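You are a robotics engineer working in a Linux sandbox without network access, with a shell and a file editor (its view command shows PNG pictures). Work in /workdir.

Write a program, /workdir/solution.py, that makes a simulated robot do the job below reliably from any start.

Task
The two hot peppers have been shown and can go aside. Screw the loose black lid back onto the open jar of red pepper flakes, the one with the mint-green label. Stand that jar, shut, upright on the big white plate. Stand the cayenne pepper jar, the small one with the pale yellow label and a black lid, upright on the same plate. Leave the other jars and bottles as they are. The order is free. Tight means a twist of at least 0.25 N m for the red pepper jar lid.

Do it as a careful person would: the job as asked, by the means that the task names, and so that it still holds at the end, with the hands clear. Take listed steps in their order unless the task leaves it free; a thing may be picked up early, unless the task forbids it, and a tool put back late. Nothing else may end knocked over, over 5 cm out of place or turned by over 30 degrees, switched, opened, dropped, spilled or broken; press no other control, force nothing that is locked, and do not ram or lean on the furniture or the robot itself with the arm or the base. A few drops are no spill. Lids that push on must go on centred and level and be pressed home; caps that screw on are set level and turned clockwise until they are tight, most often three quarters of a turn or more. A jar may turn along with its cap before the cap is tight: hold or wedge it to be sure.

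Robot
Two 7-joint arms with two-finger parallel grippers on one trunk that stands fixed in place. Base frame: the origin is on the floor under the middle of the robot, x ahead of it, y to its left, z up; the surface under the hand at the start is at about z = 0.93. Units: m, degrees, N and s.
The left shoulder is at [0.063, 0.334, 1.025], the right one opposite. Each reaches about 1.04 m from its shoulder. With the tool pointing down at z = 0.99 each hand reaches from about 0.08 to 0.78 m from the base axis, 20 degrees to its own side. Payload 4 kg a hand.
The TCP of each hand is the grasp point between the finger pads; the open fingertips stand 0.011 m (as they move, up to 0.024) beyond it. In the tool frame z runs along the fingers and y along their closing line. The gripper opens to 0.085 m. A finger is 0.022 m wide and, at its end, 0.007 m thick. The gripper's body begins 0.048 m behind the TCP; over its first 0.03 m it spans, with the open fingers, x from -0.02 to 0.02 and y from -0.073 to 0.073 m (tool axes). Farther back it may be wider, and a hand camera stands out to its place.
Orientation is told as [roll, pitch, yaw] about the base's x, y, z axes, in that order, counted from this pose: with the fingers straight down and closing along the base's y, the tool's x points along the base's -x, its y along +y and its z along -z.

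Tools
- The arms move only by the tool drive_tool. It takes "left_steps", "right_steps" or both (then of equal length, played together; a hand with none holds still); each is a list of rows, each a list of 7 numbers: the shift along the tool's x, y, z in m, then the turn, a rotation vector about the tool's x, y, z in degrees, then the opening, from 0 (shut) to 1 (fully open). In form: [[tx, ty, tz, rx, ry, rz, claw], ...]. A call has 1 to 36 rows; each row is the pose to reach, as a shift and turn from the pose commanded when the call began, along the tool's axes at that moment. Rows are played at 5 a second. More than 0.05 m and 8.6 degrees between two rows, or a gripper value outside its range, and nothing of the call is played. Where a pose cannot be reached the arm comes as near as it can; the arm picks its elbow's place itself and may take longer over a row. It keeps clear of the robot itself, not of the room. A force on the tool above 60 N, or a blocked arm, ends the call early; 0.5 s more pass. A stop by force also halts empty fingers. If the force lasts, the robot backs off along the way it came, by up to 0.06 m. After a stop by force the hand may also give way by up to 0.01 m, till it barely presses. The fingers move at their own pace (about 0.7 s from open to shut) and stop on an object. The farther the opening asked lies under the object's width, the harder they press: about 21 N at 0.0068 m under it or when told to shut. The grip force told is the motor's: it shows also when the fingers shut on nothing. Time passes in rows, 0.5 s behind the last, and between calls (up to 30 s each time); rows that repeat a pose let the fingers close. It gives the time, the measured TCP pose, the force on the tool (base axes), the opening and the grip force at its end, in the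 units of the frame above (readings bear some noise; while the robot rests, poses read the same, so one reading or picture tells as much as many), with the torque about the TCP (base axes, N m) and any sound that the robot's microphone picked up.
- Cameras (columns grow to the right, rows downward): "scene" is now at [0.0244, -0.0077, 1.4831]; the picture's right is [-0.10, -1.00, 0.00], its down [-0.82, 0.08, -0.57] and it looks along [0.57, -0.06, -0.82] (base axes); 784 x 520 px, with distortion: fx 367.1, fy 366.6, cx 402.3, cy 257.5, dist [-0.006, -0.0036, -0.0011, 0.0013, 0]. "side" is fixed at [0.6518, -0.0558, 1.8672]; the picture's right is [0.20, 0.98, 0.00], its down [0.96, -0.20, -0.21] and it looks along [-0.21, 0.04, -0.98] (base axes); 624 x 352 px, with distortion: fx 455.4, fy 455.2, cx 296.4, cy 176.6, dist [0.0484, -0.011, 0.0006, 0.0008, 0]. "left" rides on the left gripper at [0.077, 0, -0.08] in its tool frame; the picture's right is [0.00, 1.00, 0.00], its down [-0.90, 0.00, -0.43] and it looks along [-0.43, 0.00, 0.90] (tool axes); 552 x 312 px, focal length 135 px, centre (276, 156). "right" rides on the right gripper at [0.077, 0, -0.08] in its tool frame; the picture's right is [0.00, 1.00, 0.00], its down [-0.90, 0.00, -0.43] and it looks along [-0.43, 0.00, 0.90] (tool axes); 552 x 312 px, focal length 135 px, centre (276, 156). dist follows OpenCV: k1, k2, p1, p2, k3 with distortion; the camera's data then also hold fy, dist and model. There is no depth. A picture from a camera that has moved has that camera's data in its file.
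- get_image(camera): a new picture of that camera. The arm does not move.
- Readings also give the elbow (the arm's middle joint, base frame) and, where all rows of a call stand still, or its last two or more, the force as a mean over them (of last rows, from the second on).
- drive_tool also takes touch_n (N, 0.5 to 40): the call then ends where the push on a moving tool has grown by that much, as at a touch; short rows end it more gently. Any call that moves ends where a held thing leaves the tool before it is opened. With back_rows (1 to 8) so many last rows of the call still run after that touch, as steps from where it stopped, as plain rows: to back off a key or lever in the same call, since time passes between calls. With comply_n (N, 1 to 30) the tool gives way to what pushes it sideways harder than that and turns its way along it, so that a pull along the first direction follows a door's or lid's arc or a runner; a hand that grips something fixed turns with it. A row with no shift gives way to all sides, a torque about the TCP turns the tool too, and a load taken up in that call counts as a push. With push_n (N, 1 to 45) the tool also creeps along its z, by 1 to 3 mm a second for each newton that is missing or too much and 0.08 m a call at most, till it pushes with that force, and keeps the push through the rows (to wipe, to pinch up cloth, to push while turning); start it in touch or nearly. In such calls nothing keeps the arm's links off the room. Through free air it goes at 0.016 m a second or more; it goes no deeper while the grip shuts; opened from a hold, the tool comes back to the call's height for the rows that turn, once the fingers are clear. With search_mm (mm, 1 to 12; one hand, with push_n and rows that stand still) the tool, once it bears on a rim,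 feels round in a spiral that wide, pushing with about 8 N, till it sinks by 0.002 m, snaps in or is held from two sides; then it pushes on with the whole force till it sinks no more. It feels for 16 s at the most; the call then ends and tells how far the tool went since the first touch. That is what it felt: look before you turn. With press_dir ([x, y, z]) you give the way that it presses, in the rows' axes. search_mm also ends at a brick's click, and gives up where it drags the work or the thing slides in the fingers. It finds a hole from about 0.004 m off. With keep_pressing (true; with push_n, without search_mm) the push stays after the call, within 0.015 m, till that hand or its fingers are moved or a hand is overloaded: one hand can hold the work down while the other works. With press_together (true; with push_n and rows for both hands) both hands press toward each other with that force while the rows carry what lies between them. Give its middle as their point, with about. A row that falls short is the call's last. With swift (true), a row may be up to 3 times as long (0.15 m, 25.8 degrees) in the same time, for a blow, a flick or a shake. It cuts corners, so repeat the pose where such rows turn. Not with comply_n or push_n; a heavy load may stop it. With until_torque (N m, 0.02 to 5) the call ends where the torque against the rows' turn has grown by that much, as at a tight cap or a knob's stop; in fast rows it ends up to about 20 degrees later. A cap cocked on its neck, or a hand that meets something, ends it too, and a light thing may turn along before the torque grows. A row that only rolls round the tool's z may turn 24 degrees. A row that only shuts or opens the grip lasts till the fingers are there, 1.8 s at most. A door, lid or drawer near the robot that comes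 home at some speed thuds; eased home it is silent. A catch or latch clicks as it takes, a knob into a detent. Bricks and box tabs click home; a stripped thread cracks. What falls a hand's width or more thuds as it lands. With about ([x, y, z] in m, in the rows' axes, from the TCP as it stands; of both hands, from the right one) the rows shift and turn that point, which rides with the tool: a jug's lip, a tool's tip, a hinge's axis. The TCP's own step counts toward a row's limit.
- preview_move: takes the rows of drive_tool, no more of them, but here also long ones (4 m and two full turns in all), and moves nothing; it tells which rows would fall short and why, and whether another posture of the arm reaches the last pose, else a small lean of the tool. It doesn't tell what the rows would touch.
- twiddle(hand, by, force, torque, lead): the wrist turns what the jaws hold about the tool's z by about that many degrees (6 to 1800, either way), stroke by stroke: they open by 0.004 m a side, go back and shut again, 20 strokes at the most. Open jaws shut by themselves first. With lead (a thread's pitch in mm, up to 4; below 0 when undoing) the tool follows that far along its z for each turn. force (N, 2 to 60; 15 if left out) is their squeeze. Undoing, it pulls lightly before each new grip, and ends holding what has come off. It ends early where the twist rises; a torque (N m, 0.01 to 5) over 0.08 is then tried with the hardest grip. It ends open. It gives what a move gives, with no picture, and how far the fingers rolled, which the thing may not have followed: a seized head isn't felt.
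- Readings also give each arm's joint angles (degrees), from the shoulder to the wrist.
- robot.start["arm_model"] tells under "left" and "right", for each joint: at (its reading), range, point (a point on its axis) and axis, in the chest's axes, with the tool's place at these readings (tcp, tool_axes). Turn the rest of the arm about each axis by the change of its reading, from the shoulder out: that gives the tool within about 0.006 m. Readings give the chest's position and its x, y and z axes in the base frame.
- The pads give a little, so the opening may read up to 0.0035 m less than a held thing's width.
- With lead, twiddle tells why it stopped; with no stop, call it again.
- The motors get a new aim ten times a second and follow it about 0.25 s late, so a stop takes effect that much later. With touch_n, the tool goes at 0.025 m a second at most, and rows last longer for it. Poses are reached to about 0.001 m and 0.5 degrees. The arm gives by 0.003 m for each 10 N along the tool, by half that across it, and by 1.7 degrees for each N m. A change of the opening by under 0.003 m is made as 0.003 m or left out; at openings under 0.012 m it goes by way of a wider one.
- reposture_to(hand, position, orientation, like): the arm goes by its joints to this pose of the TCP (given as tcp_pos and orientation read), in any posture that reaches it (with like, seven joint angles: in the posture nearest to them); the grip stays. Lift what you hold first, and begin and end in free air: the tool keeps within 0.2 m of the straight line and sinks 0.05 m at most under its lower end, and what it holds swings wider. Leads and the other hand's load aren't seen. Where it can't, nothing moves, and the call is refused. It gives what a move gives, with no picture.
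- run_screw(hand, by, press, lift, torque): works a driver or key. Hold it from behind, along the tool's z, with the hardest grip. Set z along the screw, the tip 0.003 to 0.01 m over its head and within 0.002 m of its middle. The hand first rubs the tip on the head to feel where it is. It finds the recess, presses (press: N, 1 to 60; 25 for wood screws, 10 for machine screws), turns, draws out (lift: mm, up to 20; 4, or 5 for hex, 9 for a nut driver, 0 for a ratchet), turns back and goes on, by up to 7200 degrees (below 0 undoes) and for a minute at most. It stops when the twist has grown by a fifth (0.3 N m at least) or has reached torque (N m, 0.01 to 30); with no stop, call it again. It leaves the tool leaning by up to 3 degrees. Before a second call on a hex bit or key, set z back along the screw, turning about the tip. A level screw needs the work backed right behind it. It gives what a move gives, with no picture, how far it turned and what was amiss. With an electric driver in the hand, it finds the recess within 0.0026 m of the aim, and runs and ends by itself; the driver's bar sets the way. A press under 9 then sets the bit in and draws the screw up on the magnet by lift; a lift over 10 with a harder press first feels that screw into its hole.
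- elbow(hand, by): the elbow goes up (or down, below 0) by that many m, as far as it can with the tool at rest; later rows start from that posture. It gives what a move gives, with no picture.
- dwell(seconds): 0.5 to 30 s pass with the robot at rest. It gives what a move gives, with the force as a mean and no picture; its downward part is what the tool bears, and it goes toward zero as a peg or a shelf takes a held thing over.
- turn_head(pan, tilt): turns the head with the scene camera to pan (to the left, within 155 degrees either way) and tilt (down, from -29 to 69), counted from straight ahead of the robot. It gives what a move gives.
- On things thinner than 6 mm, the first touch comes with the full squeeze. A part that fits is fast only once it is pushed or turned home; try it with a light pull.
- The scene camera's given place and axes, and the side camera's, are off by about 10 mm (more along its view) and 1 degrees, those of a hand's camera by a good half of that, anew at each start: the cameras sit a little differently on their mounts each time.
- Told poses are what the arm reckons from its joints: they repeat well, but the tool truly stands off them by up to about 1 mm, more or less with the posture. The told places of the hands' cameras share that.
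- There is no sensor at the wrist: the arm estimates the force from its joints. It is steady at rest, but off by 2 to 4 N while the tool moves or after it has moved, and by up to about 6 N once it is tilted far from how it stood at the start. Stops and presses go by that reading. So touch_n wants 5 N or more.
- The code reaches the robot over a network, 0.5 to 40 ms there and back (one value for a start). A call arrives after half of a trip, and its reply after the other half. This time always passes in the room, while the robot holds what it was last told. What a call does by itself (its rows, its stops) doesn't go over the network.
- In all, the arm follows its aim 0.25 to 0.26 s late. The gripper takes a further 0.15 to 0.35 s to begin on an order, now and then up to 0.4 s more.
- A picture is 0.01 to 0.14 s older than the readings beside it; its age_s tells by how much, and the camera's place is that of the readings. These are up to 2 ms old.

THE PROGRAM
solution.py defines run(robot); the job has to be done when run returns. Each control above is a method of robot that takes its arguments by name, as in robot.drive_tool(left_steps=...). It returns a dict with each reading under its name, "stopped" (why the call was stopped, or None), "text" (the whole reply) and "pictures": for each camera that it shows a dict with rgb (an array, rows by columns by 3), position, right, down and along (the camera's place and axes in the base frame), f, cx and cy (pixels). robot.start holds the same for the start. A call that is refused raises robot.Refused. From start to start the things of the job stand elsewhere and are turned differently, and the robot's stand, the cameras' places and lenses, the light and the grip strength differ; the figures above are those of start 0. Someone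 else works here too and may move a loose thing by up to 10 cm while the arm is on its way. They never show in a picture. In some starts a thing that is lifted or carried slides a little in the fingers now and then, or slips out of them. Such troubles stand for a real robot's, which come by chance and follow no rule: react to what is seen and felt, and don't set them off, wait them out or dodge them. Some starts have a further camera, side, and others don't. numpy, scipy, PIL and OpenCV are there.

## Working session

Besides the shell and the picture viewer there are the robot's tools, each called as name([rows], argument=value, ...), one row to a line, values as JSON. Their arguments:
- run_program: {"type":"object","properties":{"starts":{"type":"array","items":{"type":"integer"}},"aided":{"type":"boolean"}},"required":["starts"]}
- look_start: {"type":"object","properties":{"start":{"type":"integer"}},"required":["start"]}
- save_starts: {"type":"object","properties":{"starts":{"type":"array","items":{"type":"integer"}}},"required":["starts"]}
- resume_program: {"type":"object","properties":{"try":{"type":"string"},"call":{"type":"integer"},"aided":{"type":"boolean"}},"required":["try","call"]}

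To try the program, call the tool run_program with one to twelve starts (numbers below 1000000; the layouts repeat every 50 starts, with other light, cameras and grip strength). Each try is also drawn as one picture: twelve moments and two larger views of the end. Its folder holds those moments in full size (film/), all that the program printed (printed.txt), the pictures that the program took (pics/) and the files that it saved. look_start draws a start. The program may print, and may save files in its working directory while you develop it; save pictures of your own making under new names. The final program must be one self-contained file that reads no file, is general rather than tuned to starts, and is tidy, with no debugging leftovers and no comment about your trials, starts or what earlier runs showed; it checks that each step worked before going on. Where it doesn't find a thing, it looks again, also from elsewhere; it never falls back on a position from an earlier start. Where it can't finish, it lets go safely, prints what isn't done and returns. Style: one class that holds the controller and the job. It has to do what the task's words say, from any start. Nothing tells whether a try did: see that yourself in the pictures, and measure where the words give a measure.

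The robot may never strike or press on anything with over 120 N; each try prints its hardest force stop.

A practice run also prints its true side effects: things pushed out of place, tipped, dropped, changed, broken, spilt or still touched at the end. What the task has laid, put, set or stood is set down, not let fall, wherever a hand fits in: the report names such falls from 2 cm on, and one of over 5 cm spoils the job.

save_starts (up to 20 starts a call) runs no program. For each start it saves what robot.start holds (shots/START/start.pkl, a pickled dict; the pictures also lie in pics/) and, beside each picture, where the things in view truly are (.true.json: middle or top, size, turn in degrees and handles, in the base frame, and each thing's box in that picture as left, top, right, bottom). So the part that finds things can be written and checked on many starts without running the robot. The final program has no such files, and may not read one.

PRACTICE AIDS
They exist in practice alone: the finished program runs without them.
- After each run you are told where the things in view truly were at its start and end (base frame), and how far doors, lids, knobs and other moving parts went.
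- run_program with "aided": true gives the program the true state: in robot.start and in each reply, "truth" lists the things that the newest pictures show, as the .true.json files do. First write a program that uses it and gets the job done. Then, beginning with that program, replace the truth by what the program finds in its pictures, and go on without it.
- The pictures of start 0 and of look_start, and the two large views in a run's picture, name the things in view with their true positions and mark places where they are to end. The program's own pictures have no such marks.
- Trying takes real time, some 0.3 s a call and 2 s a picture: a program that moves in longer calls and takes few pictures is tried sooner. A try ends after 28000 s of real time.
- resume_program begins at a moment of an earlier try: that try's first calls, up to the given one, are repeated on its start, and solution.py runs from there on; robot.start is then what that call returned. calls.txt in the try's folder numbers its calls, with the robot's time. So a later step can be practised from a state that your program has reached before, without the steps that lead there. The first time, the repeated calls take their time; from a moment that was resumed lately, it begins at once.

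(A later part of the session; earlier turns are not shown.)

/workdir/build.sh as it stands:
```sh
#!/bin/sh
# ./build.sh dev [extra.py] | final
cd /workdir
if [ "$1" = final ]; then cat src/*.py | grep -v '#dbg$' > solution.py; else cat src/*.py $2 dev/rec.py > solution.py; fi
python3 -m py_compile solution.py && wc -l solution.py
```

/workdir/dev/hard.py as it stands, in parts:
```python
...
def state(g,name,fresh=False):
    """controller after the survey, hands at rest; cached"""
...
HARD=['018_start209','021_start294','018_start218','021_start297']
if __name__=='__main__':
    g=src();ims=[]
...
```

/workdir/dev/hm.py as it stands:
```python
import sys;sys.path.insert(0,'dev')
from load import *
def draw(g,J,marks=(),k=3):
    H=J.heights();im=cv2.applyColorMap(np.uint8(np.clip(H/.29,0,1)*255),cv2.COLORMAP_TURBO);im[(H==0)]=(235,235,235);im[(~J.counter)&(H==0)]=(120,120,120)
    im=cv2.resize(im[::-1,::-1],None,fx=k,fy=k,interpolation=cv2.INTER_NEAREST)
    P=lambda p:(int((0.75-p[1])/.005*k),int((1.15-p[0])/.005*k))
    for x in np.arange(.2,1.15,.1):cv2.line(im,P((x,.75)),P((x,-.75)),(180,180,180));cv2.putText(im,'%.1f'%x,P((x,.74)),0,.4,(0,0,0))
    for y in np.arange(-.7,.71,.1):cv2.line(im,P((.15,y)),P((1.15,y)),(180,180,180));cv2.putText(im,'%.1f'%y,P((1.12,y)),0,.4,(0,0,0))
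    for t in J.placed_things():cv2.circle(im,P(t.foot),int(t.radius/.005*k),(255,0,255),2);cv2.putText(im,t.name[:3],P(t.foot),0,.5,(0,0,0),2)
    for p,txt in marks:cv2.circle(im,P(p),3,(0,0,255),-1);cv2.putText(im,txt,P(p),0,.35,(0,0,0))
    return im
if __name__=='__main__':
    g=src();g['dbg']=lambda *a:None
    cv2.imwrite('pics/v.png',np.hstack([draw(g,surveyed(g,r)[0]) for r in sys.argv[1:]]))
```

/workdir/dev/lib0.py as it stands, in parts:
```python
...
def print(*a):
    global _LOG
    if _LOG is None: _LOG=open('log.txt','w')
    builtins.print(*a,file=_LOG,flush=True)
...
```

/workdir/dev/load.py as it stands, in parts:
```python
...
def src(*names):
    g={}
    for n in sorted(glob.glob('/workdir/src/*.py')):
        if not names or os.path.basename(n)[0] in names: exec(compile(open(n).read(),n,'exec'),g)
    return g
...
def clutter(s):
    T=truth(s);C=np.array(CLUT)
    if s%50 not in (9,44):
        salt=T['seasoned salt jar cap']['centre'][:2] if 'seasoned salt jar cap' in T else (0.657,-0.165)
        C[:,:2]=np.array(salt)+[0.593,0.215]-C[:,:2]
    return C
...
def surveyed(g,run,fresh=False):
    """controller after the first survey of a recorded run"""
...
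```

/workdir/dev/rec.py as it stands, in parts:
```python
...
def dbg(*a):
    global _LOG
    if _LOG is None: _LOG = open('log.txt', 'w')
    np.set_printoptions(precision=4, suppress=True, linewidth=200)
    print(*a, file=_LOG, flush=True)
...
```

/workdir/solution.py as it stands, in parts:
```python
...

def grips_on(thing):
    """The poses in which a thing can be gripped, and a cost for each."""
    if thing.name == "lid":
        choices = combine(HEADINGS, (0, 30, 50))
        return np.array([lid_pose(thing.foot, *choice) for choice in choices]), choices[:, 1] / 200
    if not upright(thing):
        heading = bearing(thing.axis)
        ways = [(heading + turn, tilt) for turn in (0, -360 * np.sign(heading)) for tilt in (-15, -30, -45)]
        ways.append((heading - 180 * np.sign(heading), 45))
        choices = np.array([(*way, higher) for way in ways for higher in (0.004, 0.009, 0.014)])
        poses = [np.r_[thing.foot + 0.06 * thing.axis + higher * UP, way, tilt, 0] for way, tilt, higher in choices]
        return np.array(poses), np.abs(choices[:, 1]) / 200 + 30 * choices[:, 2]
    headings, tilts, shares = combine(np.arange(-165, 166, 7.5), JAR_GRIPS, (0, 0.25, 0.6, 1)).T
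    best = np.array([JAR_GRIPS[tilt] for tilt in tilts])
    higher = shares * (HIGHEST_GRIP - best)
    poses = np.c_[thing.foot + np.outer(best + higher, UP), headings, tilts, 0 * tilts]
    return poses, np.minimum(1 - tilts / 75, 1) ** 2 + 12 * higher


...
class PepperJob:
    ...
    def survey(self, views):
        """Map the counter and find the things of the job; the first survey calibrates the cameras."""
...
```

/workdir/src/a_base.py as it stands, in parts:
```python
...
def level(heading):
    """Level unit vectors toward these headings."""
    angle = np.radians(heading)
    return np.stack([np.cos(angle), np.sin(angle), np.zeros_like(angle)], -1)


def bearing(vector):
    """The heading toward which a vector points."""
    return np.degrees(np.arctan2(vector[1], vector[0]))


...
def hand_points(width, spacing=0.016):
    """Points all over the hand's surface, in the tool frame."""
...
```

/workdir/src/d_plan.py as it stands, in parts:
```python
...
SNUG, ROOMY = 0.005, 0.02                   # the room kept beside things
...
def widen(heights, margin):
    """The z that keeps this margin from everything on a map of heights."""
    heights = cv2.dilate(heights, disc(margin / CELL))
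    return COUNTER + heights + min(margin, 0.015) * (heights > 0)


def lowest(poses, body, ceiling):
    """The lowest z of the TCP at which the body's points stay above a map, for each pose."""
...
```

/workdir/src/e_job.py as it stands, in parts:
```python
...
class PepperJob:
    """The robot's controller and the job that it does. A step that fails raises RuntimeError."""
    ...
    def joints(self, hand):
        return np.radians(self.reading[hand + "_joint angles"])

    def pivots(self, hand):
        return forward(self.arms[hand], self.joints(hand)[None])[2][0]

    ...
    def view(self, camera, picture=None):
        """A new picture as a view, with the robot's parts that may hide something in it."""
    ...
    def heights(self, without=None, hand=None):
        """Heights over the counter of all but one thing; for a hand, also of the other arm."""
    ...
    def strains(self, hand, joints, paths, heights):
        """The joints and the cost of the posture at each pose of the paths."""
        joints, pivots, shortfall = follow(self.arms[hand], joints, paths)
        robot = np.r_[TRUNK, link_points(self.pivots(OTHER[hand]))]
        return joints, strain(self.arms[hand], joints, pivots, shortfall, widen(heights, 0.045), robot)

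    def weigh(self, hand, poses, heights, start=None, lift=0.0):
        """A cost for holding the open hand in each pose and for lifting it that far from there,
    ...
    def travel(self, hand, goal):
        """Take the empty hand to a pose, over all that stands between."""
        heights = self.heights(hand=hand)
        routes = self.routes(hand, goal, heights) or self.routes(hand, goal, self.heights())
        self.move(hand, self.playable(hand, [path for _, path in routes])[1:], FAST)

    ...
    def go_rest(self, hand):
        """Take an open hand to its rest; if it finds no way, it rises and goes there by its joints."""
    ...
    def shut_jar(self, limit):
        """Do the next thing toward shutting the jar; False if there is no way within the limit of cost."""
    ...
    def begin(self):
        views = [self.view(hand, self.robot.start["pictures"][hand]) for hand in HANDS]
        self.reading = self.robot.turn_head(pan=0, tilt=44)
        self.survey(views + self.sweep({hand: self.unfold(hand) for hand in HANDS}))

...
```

View /workdir/pics/v.png

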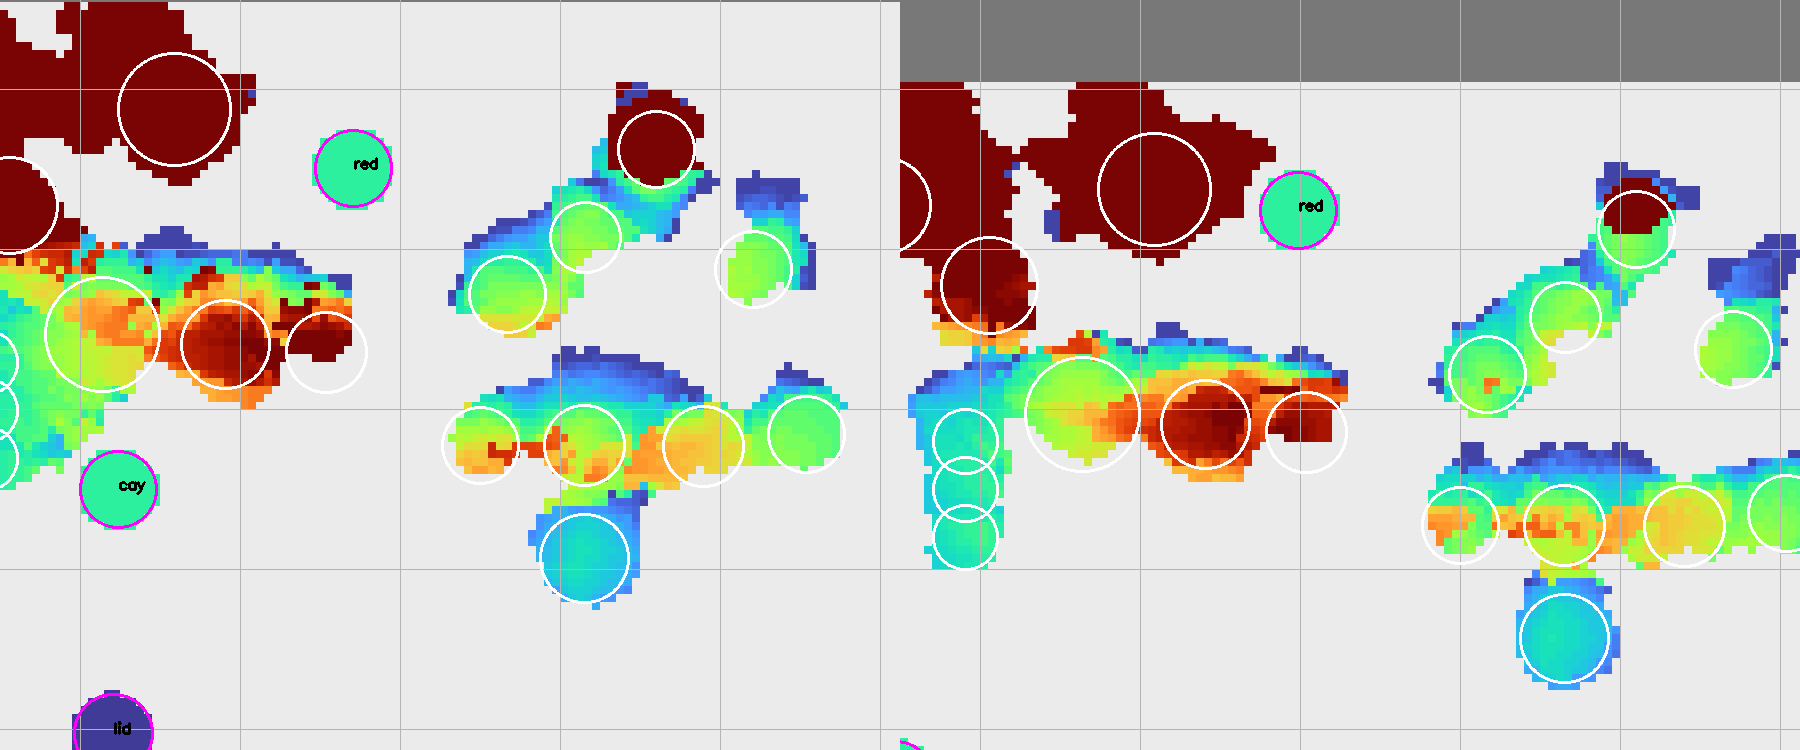

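```bash
cd /workdir && cat > dev/far2.py <<'EOF'
import sys;sys.path.insert(0,'dev')
from hard import *
g=src();g['dbg']=lambda *a:None
for name,s in (('018_start218',18),('021_start297',47)):
    J=state(g,name);T=J.pepper;h='right'
    G=g['grid'](.005);HT=np.zeros_like(J.clutter)
    for x,y,r,hh in clutter(s): HT=np.maximum(HT,np.float32(hh)*(np.hypot(G[...,0]-x,G[...,1]-y)<r))
    J.clutter=HT
    H=J.heights(T,h)
    for op in (.064,.057):
      for short in (0,.006,.012):
        g['OPENING']=op
        C=g['combine'](np.arange(20,70,2.5),np.arange(44,72,2),(.07,.079,.087))
        P=np.array([np.r_[T.foot+z*g['UP']-short*g['level'](hd),hd,t,0] for hd,t,z in C])
        for m in (.005,0):
            J.margin=m
            c=J.weigh(h,P,H)[0];ok=np.isfinite(c)
            clear=g['lowest'](P,g['hand_points'](op),g['widen'](H,m))<=P[:,2]
            print(s,op,short,m,'clear',clear.sum(),'ok',ok.sum(),(C[ok].min(0),C[ok].max(0)) if ok.any() else '')
EOF
python3 dev/far2.py
```

```text
18 0.064 0 0.005 clear 13 ok 0 
18 0.064 0 0 clear 59 ok 0 
18 0.064 0.006 0.005 clear 7 ok 0 
18 0.064 0.006 0 clear 23 ok 0 
18 0.064 0.012 0.005 clear 8 ok 0 
18 0.064 0.012 0 clear 16 ok 0 
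18 0.057 0 0.005 clear 14 ok 0 
18 0.057 0 0 clear 63 ok 0 
18 0.057 0.006 0.005 clear 7 ok 0 
18 0.057 0.006 0 clear 23 ok 0 
18 0.057 0.012 0.005 clear 8 ok 0 
18 0.057 0.012 0 clear 19 ok 0 
47 0.064 0 0.005 clear 245 ok 26 (array([37.5 , 48.  ,  0.07]), array([50.   , 56.   ,  0.087]))
47 0.064 0 0 clear 346 ok 38 (array([32.5 , 48.  ,  0.07]), array([50.   , 56.   ,  0.087]))
47 0.064 0.006 0.005 clear 202 ok 19 (array([35.  , 46.  ,  0.07]), array([50.   , 56.   ,  0.087]))
47 0.064 0.006 0 clear 293 ok 47 (array([32.5 , 46.  ,  0.07]), array([50.   , 56.   ,  0.087]))
47 0.064 0.012 0.005 clear 113 ok 1 (array([47.5  , 52.   ,  0.087]), array([47.5  , 52.   ,  0.087]))
47 0.064 0.012 0 clear 231 ok 38 (array([35.  , 46.  ,  0.07]), array([50.   , 54.   ,  0.087]))
47 0.057 0 0.005 clear 245 ok 26 (array([37.5 , 48.  ,  0.07]), array([50.   , 56.   ,  0.087]))
47 0.057 0 0 clear 346 ok 38 (array([32.5 , 48.  ,  0.07]), array([50.   , 56.   ,  0.087]))
47 0.057 0.006 0.005 clear 210 ok 27 (array([35.  , 46.  ,  0.07]), array([50.   , 56.   ,  0.087]))
47 0.057 0.006 0 clear 293 ok 47 (array([32.5 , 46.  ,  0.07]), array([50.   , 56.   ,  0.087]))
47 0.057 0.012 0.005 clear 129 ok 2 (array([45.   , 52.   ,  0.087]), array([47.5  , 52.   ,  0.087]))
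47 0.057 0.012 0 clear 238 ok 44 (array([35.  , 46.  ,  0.07]), array([50.   , 54.   ,  0.087]))
```

```bash
cd /workdir && cat > dev/far3.py <<'EOF'
import sys;sys.path.insert(0,'dev')
from hard import *
g=src();g['dbg']=lambda *a:print(*a)
J=state(g,'021_start297');T=J.pepper;h='right'
G=g['grid'](.005);HT=np.zeros_like(J.clutter)
for x,y,r,hh in clutter(47): HT=np.maximum(HT,np.float32(hh)*(np.hypot(G[...,0]-x,G[...,1]-y)<r))
J.clutter=HT
class Stop(Exception):pass
def take(hand,thing,grip): print('TAKE',hand,thing.name,grip); raise Stop
J.take=take
t=time.time()
try: print(J.shut_jar(np.inf))
except Stop: pass
print(time.time()-t)
EOF
python3 dev/far3.py | cut -c1-200 | tail -20; grep -c . runs/021_start297/log.txt; grep -E "survey|TROUBLE|take|shift" runs/021_start297/log.txt | cut -c1-160 | head -20; grep -n "def surveyed" -A16 dev/load.py
```

```text
  capping at [0.627 0.052 0.93 ] right -30.0 0.81 inf
  rehearse left [  0.603  -0.097   0.985 -15.     75.      0.   ] inf
  rehearse left [  0.603  -0.097   0.985 -45.     75.      0.   ] 0.0
  rehearse right [  0.603  -0.097   1.069 -45.      0.      0.   ] 0.07
  capping at [ 0.603 -0.097  0.93 ] left -45.0 0.13 1
  rehearse left [  0.603  -0.097   0.985 -75.     75.      0.   ] 1.24
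  rehearse left [ 0.603 -0.097  0.985 15.    75.     0.   ] inf
  rehearse left [  0.527  -0.047   0.985 -75.     75.      0.   ] 0.0
  rehearse right [  0.527  -0.047   1.069 -75.      0.      0.   ] 0.05
  capping at [ 0.527 -0.047  0.93 ] left -75.0 0.13 1
  rehearse left [  0.527  -0.047   0.985 -45.     75.      0.   ] inf
  rehearse right [  0.527  -0.047   0.985 -30.     75.      0.   ] inf
  rehearse right [ 0.527 -0.047  0.99  60.    75.     0.   ] 0.16
  rehearse left [ 0.548  0.131  0.954 45.     0.     0.   ] 0.11
  capping at [ 0.527 -0.047  0.93 ] right 60.0 0.37 0.03
shift 47.6 red pepper jar [[0.58, -0.05, 1.13], [0.55, 0.0, 0.29], [0.55, -0.1, 1.73], [0.6, -0.1, 1.25], [0.53, -0.05, 0.4]]
  rehearse right [ 0.924  0.001  1.009 37.5   52.     0.   ] 0.2
  option right [ 0.924  0.001  1.009 37.5   52.     0.   ] 0.92 7.2 to [ 0.553  0.002  1.009 37.5   52.     0.   ] rise 0.127
TAKE right red pepper jar [ 0.924  0.001  1.009 37.5   52.     0.   ]
31.211658477783203
811
survey 47.6 {'left': [-4.9, 1.2, 7.0, -0.1, -0.4, 0.1], 'right': [-2.9, 2.0, 2.5, -0.1, -0.6, 0.4], 'scene': [-1.0, -10.5, -10.0, 0.2, 0.6, -0.5]}
shift 47.6 red pepper jar [[0.6, -0.05, 1.25], [0.55, 0.0, 0.4], [0.55, -0.05, 1.13], [0.55, -0.1, 1.13]]
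take 47.6 left cayenne jar [  0.5693   0.2527   0.99   -90.      60.       0.    ]
TROUBLE 112.8 something has been moved
shift 119.5 red pepper jar [[0.6, -0.05, 1.25], [0.55, 0.0, 0.4], [0.55, -0.05, 1.19], [0.55, -0.1, 1.45], [0.58, 0.05, 0.73], [0.6, -0.1, 1.42]]
take 119.5 left cayenne jar [  0.5703   0.2561   0.99   -45.      60.       0.    ]
shift 223.2 red pepper jar [[0.58, -0.05, 1.13], [0.55, 0.0, 0.4], [0.55, -0.1, 1.13], [0.53, -0.05, 0.14]]
shift 223.2 red pepper jar [[0.58, -0.05, 1.13], [0.55, 0.0, 0.4], [0.55, -0.1, 1.13], [0.53, -0.05, 0.14]]
survey 345.8 {'left': [-4.9, 1.2, 7.0, -0.1, -0.4, 0.1], 'right': [-2.9, 2.0, 2.5, -0.1, -0.6, 0.4], 'scene': [-1.0, -10.5, -10.0, 0.2, 0.6, -0.5]}
shift 345.8 red pepper jar [[0.58, -0.05, 1.13], [0.55, 0.0, 0.4], [0.58, -0.1, 1.23], [0.63, 0.2, 1.19]]
shift 345.8 red pepper jar [[0.58, -0.05, 1.13], [0.55, 0.0, 0.4], [0.58, -0.1, 1.23], [0.63, 0.2, 1.19]]
survey 437.3 {'left': [-4.9, 1.2, 7.0, -0.1, -0.4, 0.1], 'right': [-2.9, 2.0, 2.5, -0.1, -0.6, 0.4], 'scene': [-1.0, -10.5, -10.0, 0.2, 0.6, -0.5]}
shift 437.3 red pepper jar [[0.58, -0.05, 1.25], [0.55, 0.0, 0.4], [0.58, -0.1, 1.18], [0.63, 0.2, 1.19]]
shift 437.3 red pepper jar [[0.58, -0.05, 1.25], [0.55, 0.0, 0.4], [0.58, -0.1, 1.18], [0.63, 0.2, 1.19]]
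78:def surveyed(g,run,fresh=False):
79-    """controller after the first survey of a recorded run"""
80-    run=os.path.basename(glob.glob(f'/workdir/runs/{run}*')[0])
81-    r=Replay(run);J=g['PepperJob'](r)
82-    V=[J.view(h,r.start['pictures'][h]) for h in ('left','right')]
83-    for i,(n,k,o) in enumerate(r.calls):
84-        if isinstance(o,str) or n=='preview_move':continue
85-        if n=='get_image':
86-            r.i=i;V.append(J.view(k['camera']))
87-            if k['camera']=='scene':break
88-        else:J.reading=o
89-    f=f'/tmp/cal_{run}.pkl';cal=g['calibrate']
90-    if os.path.exists(f) and not fresh:
91-        for c,m in pickle.load(open(f,'rb')).items():J.mounts[c][:]=m
92-        g['calibrate']=lambda *a:True
93-    J.survey(V);g['calibrate']=cal
94-    pickle.dump(J.mounts,open(f,'wb'))
```

```bash
cd /workdir && cat dev/rec.py; cat > dev/exp_far.py <<'EOF'


def _exp(self):
    self.begin()
    place = self.pepper.foot
    for hand in ("right", "left"):
        sh = self.arms[hand].pivots[1]
        mid = bearing(place - sh)
        poses = []
        for k, (radial, tilt, z) in enumerate(((0.9, 70, 1.295), (0.86, 55, 1.25), (0.8, 48, 1.295), (0.92, 62, 1.17), (0.8, 55, 1.17))):
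            for turn in np.arange(-24, 13, 6)[::-1 if k % 2 else 1]:
                h = mid + turn * (1 if hand == "right" else -1)
                poses.append(np.r_[(sh + radial * level(h))[:2], z, h, tilt, 0])
        poses = np.array(poses)
        H = self.heights(hand=hand)
        ok = np.isfinite(self.weigh(hand, poses, H)[0]) & (lowest(poses, hand_points(0.085), widen(H, ROOMY)) < poses[:, 2])
        for pose in poses[ok]:
            try:
                self.travel(hand, pose)
                self.view(hand)
                dbg("view", hand, pose)
            except RuntimeError as e:
                dbg("skip", hand, pose, e)
        self.go_rest(hand)


PepperJob.run = _exp
EOF
./build.sh dev dev/exp_far.py
```

```text
# ======== development harness
import pickle as _pk, time as _tm, traceback as _tb
_LOG = None
def dbg(*a):
    global _LOG
    if _LOG is None: _LOG = open('log.txt', 'w')
    np.set_printoptions(precision=4, suppress=True, linewidth=200)
    print(*a, file=_LOG, flush=True)
class _Rec:
    def __init__(s, r):
        s.r = r; s.start = r.start; s.Refused = r.Refused; s.calls = []; s.seen = {}
    def __getattr__(s, name):
        def call(**kw):
            try: out = getattr(s.r, name)(**kw)
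            except s.Refused as e:
                s.calls.append((name, kw, str(e))); dbg('   REFUSED', name, e); raise
            o = dict(out)
            o['pictures'] = {c: dict(p, rgb=None) for c, p in (out.get('pictures') or {}).items()}
            s.calls.append((name, kw, o))
            if name != 'get_image':
                ex = [l for l in out['text'].split('\n') if not l.startswith(('left_', 'right_', 'chest', 'head', 'time', 'left joints', 'right joints'))]
                if ex: dbg('   ! call', len(s.calls), out.get('time'), str(ex)[:260])
            elif out.get('truth'):
                tr = out['truth']; tr = tr['things'] if isinstance(tr, dict) else tr
                for t in tr:
                    n = t['name']
                    if any(k in n for k in ('red pepper jar', 'cayenne', 'plate')):
                        v = (np.round(t.get('centre', t.get('top', [0, 0, 0])), 4).tolist(), t.get('tilt'))
                        old = s.seen.get(n)
                        if old is None or np.abs(np.subtract(old[0], v[0])).max() > 0.0009 or old[1] != v[1]:
                            s.seen[n] = v; dbg('      TRUE', len(s.calls), n, v, t.get('turn', t.get('yaw')))
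            return out
        return call
_run = run
def run(robot):
    r = _Rec(robot); t = _tm.process_time()
    try: _run(r)
    except Exception:
        dbg(_tb.format_exc()); print('CRASH', _tb.format_exc()[-300:])
    dbg('cpu', round(_tm.process_time() - t), 'calls', len(r.calls))
    if type(robot).__name__ != 'Replay':
        _pk.dump(dict(start={k: v for k, v in robot.start.items() if k != 'pictures'}, calls=r.calls), open('rec.pkl', 'wb'))
1791 solution.py
```

run_program(starts=[44047,44097], aided=true)

```text
start 44047: the program ran to its end; ended at 126 s after 137 calls; force stops 0; side effects: none; picture: runs/032_start44047/film.png
truly, at the start (base frame, m): red pepper jar middle [0.928, 0.0, 0.982], turned 53.0 degrees; dinner plate middle [0.374, -0.278, 0.942], turned -131.0 degrees; cayenne pepper jar middle [0.571, 0.253, 0.982], turned 162.0 degrees; cayenne pepper jar lid middle [0.571, 0.253, 1.029], turned 162.0 degrees; red pepper jar lid middle [0.55, 0.13, 0.938], turned -90.0 degrees; seasoned salt jar cap middle [0.657, -0.165, 0.998], turned -88.0 degrees; seasoned salt jar middle [0.657, -0.165, 0.965], turned -88.0 degrees; stone ground mustard bottle cap middle [0.726, -0.24, 1.086], turned -92.0 degrees; dijon mustard bottle cap middle [0.728, -0.166, 1.045], turned -89.0 degrees; cajun seasoning jar lid middle [0.728, -0.101, 1.027], turned -90.0 degrees; dijon mustard bottle middle [0.728, -0.166, 0.991], turned -89.0 degrees; stone ground mustard bottle middle [0.726, -0.24, 1.011], turned -92.0 degrees; cajun seasoning jar middle [0.728, -0.101, 0.98], turned -90.0 degrees; balsamic vinegar bottle cap middle [0.786, -0.005, 1.187], turned -93.0 degrees
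truly, at the end (base frame, m): red pepper jar middle [0.928, 0.0, 0.982], turned 53.0 degrees; dinner plate middle [0.374, -0.278, 0.942], turned -131.0 degrees; cayenne pepper jar middle [0.571, 0.253, 0.982], turned 162.0 degrees
truly, parts that move: grinder head turns from 0 (shut) to 360 (open) degrees: -0 at the start, -0 to -0 on the way, -0 at the end

start 44097: the program ran to its end; ended at 132 s after 147 calls; force stops 0; side effects: none; picture: runs/032_start44097/film.png
truly, at the start (base frame, m): red pepper jar middle [0.928, 0.0, 0.982], turned 53.0 degrees; dinner plate middle [0.374, -0.278, 0.942], turned -131.0 degrees; cayenne pepper jar middle [0.571, 0.253, 0.982], turned 162.0 degrees; cayenne pepper jar lid middle [0.571, 0.253, 1.029], turned 162.0 degrees; red pepper jar lid middle [0.55, 0.13, 0.938], turned -90.0 degrees; seasoned salt jar cap middle [0.657, -0.165, 0.998], turned -88.0 degrees; seasoned salt jar middle [0.657, -0.165, 0.965], turned -88.0 degrees; stone ground mustard bottle cap middle [0.726, -0.24, 1.086], turned -92.0 degrees; dijon mustard bottle cap middle [0.728, -0.166, 1.045], turned -89.0 degrees; cajun seasoning jar lid middle [0.728, -0.101, 1.027], turned -90.0 degrees; stone ground mustard bottle middle [0.726, -0.24, 1.011], turned -92.0 degrees; dijon mustard bottle middle [0.728, -0.166, 0.991], turned -89.0 degrees; curry powder jar lid middle [0.735, -0.305, 1.036], turned -92.0 degrees; cajun seasoning jar middle [0.728, -0.101, 0.98], turned -90.0 degrees; curry powder jar middle [0.735, -0.305, 0.985], turned -92.0 degrees; butter block middle [0.751, 0.209, 0.986], turned -91.0 degrees
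truly, at the end (base frame, m): red pepper jar middle [0.928, 0.0, 0.982], turned 53.0 degrees; dinner plate middle [0.374, -0.278, 0.942], turned -131.0 degrees; cayenne pepper jar middle [0.571, 0.253, 0.982], turned 162.0 degrees
truly, parts that move: grinder head turns from 0 (shut) to 360 (open) degrees: -0 at the start, -0 to -0 on the way, -0 at the end
```

```bash
cd /workdir; grep -E "^(view|skip)" runs/032_start44047/log.txt | sed 's/  */ /g' | awk '{print $1,$2,$3,$4,$5,$6,$7,$8}' | cut -c1-60 | tr '\n' ';' | cut -c1-2500; cat > dev/far4.py <<'EOF'
import sys;sys.path.insert(0,'dev')
from hard import *
g=src();g['dbg']=lambda *a:None
def allviews(run):
    J,V=surveyed(g,run);r=J.robot;X=[];first=True
    for i,(n,k,o) in enumerate(r.calls):
        if isinstance(o,str) or n=='preview_move':continue
        if n=='get_image':
            if not first:
                r.i=i;v=J.view(k['camera']);v.pose=J.pose(k['camera']);X.append(v)
            if k['camera']=='scene':first=False
        else:J.reading=o
    return J,V,X
def judge(J,label):
    T=J.pepper;h='right';H=J.heights(T,h)
    C=g['combine'](np.arange(20,70,2.5),np.arange(44,62,2),(.079,.087))
    P=np.array([np.r_[T.foot+z*g['UP'],hd,t,0] for hd,t,z in C]);o=[]
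    grips=g['grips_on'](T)[0]
    for m in (.005,0):
        J.margin=m;ok=np.isfinite(J.weigh(h,P,H)[0]);o.append(f"m{m} ok {ok.sum()} std {np.isfinite(J.weigh(h,grips,H)[0]).sum()}")
    print(label,*o)
    im=draw(g,J,k=8)
    for x,y,r,hh in clutter(47): cv2.circle(im,(int((0.75-y)/.005*8),int((1.15-x)/.005*8)),int(r/.005*8),(255,255,255),2)
    im=im[150:850,900:1600].copy();cv2.putText(im,label,(5,20),0,.7,(0,0,0),2);return cv2.resize(im,None,fx=.7,fy=.7)
if __name__=='__main__':
    ims=[]
    for run in ('032_start44047','032_start44097'):
        J,V,X=allviews(run);c0=J.clutter.copy();ims.append(judge(J,'first'))
        for label,sel in (('all',X),('high',[v for v in X if v.pose[2]>1.28])):
            J.clutter=c0.copy();t=time.time();J.survey(V+sel);ims.append(judge(J,f'{label} {len(sel)} {time.time()-t:.0f}s'))
    cv2.imwrite('pics/v.png',np.vstack([np.hstack(ims[:3]),np.hstack(ims[3:])]))
EOF
python3 dev/far4.py
```

```text
view right [ 0.9617 -0.3774 1.295 -2.724 70.;view right [ 0.9612 -0.2832 1.295 3.276 70.;view right [ 0.9509 -0.1895 1.295 9.276 70.;view right [ 0.9309 -0.0975 1.295 15.276 70.;view right [ 0.9014 -0.008 1.295 21.276 70.;view right [ 0.8626 0.0778 1.295 27.276 70.;view right [ 0.8151 0.1592 1.295 33.276 70.;view right [ 0.7817 0.1373 1.25 33.276 55.;view right [ 0.8271 0.0595 1.25 27.276 55.;view right [ 0.8641 -0.0225 1.25 21.276 55.;view right [ 0.8923 -0.108 1.25 15.276 55.;view right [ 0.9217 -0.3755 1.25 -2.724 55.;view right [ 0.9817 -0.3783 1.17 -2.724 62.;view right [ 0.8618 -0.3726 1.17 -2.724 55.;view right [ 0.8614 -0.2889 1.17 3.276 55.;view right [ 0.8522 -0.2056 1.17 9.276 55.;view left [ 0.961 0.3821 1.295 3.0057 70.;view left [ 0.961 0.2879 1.295 -2.9943 70.;view left [ 0.9511 0.1942 1.295 -8.9943 70.;view left [ 0.9316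 0.102 1.295 -14.9943 70.;view left [ 0.9025 0.0125 1.295 -20.9943 70.;view left [ 0.8641 -0.0736 1.295 -26.9943 70.;view left [ 0.8171 -0.1552 1.295 -32.9943 70.;view left [ 0.7835 -0.1334 1.25 -32.9943 55.;view left [ 0.8285 -0.0555 1.25 -26.9943 55.;view left [ 0.921 0.38 1.25 3.0057 55.;view left [ 0.8611 0.3768 1.17 3.0057 55.;
first m0.005 ok 0 std 0 m0 ok 0 std 0
all 27 8s m0.005 ok 0 std 0 m0 ok 0 std 0
high 14 7s m0.005 ok 0 std 0 m0 ok 0 std 0
first m0.005 ok 0 std 0 m0 ok 0 std 0
all 30 9s m0.005 ok 0 std 0 m0 ok 0 std 0
high 14 7s m0.005 ok 0 std 0 m0 ok 0 std 0
```

View /workdir/pics/v.png

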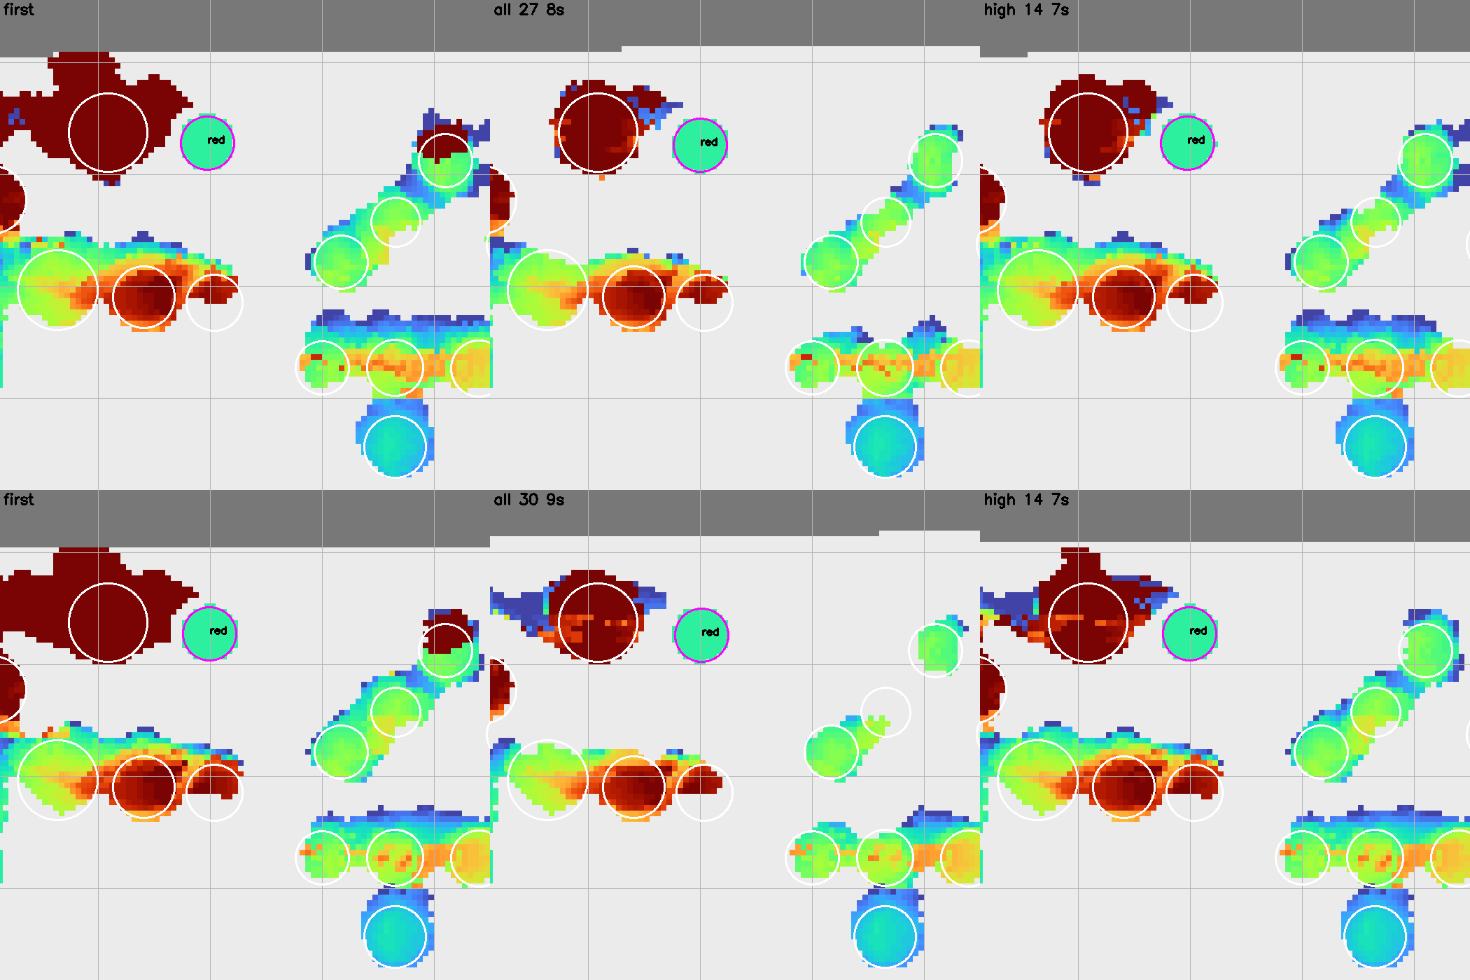

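```bash
cd /workdir && cat > dev/far5.py <<'EOF'
import sys;sys.path.insert(0,'dev')
from far4 import *
for run in ('032_start44047','032_start44097'):
    J,V,X=allviews(run);c0=J.clutter.copy()
    for label,sel in (('first',[]),('high',[v for v in X if v.pose[2]>1.28]),('all',X)):
        J.clutter=c0.copy();J.survey(V+sel);T=J.pepper;h='right';H=J.heights(T,h)
        pickle.dump(J.clutter,open(f'/tmp/cl_{run}_{label}.pkl','wb'))
        for short in (0,.008):
            C=g['combine'](np.arange(25,60,2.5),np.arange(42,62,2),(.079,.087))
            P=np.array([np.r_[T.foot+z*g['UP']-short*g['level'](hd),hd,t,0] for hd,t,z in C])
            ok=np.isfinite(J.weigh(h,P,H*0)[0]);P=P[ok];C=C[ok]
            body=g['hand_points'](.058);W=g['widen'](H,0)
            cl=P[:,2]-g['lowest'](P,body,W);k=cl.argmax()
            pts=body@g['tool_axes'](P[k]).T+P[k,:3];j=(g['lookup'](W,pts)-pts[:,2]).argmax()
            print(run,label,short,C[k],round(cl[k],3),'at',pts[j],'body',body[j],'links ok',np.isfinite(J.strains(h,J.joints(h),g['between'](J.pose(h),P[k],14),H)[1][0,-1]))
EOF
python3 dev/far5.py
```

```text
032_start44047 first 0 [40.    52.     0.087] 0.01 at [ 0.735 -0.132  1.155] body [-0.036 -0.022 -0.27 ] links ok False
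032_start44047 first 0.008 [42.5   50.     0.087] 0.006 at [ 0.819 -0.005  1.056] body [-0.02  -0.068 -0.085] links ok False
032_start44047 high 0 [35.    50.     0.087] 0.011 at [0.825 0.014 1.056] body [-0.02  -0.068 -0.085] links ok False
032_start44047 high 0.008 [42.5   50.     0.087] 0.006 at [ 0.819 -0.005  1.056] body [-0.02  -0.068 -0.085] links ok False
032_start44047 all 0 [35.    48.     0.079] 0.025 at [ 0.825 -0.091  1.06 ] body [-0.053  0.016 -0.135] links ok False
032_start44047 all 0.008 [32.5   46.     0.087] 0.023 at [ 0.734 -0.081  1.158] body [-0.036 -0.036 -0.24 ] links ok False
032_start44097 first 0 [52.5   58.     0.079] -0.023 at [ 0.833 -0.159  1.082] body [-0.036  0.022 -0.195] links ok False
032_start44097 first 0.008 [45.    52.     0.087] 0.003 at [ 0.828 -0.108  1.058] body [-0.053  0.005 -0.135] links ok False
032_start44097 high 0 [32.5   48.     0.087] 0.026 at [ 0.736 -0.096  1.161] body [-0.036 -0.022 -0.255] links ok False
032_start44097 high 0.008 [45.    52.     0.087] 0.003 at [ 0.828 -0.108  1.058] body [-0.053  0.005 -0.135] links ok False
032_start44097 all 0 [27.5   46.     0.079] 0.043 at [ 0.806 -0.105  1.108] body [-0.036  0.036 -0.18 ] links ok False
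032_start44097 all 0.008 [27.5   46.     0.087] 0.041 at [ 0.809 -0.103  1.106] body [-0.036  0.036 -0.165] links ok False
```

```bash
cd /workdir && cat > dev/far6.py <<'EOF'
import sys;sys.path.insert(0,'dev')
from far4 import *
from scipy import ndimage
def ball(H,r):
    n=int(r/.005);d=np.hypot(*np.mgrid[-n:n+1,-n:n+1])*.005
    return .93+ndimage.grey_dilation(H,footprint=d<=r,structure=np.sqrt(np.maximum(0,r*r-d*d)))
G=g['grid'](.005)
for run in ('032_start44047','032_start44097'):
    J,V,X=allviews(run);HT=np.zeros_like(J.clutter)
    for x,y,r,hh in clutter(47): HT=np.maximum(HT,np.float32(hh)*(np.hypot(G[...,0]-x,G[...,1]-y)<r))
    for label in ('first','high'):
        J.clutter=pickle.load(open(f'/tmp/cl_{run}_{label}.pkl','rb'));T=J.pepper;h='right';H=J.heights(T,h)
        C=g['combine'](np.arange(30,53,7.5),(45,48,52),(.079,.087))
        P=np.array([np.r_[T.foot+z*g['UP'],hd,t,0] for hd,t,z in C])
        ok=np.isfinite(J.weigh(h,P,H*0)[0]);P=P[ok];C=C[ok]
        body=g['hand_points'](.064)
        q,piv,sf=g['follow'](J.arms[h],J.joints(h),np.pad(g['between'](J.pose(h),P,14),((0,0),(0,3),(0,0)),'edge'))
        L=g['link_points'](piv[:,-1])[:,2:]
        print(run,label)
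        for k in range(len(P)):
            hand=[(P[k,2]-g['lowest'](P[k],body,g['widen'](M,m))) for M,m in ((H,0),(H,.005),(HT,0),(HT,.005))]
            if hand[0]<-.02: continue
            rooms=[(L[k,:,2]-c-g['lookup'](W,L[k])) for W,c in ((g['widen'](H,.045),.045),(ball(H,.048),0),(ball(HT,.048),0))]
            print('  ',C[k],'hand map0/5 true0/5',np.round(np.array(hand)*1000),'links now/ball/true',[(round(r[3:].min()*1000),int(r[3:].argmin())) for r in rooms])
EOF
python3 dev/far6.py
```

```text
032_start44047 first
032_start44047 high
032_start44097 first
032_start44097 high
   [37.5   52.     0.079] hand map0/5 true0/5 [  -7. -129.   15.   10.] links now/ball/true [(-30, 11), (-6, 10), (24, 15)]
   [37.5   52.     0.087] hand map0/5 true0/5 [   1. -121.   23.   18.] links now/ball/true [(-22, 11), (2, 10), (32, 15)]
```

```bash
cd /workdir; ./build.sh final; awk 'length>120' solution.py | wc -l; grep -c -E "dbg|open\(|pickle|truth" solution.py; grep -c "^class " solution.py; python3 -m pyflakes solution.py 2>/dev/null | head; md5sum solution.py; python3 -c "
import random
r=random.SystemRandom();s=[]
while len(s)<12:
    k=r.randrange(50000,1000000)
    if k%50 not in [x%50 for x in s]: s.append(k)
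print(s,[x%50 for x in s])"
```

```text
1697 solution.py
0
0
1
611f68a6a9fda83d7031936bf08fb43e  solution.py
[434146, 220699, 685930, 778437, 956118, 967548, 757134, 816522, 304617, 420223, 338353, 59531] [46, 49, 30, 37, 18, 48, 34, 22, 17, 23, 3, 31]
```

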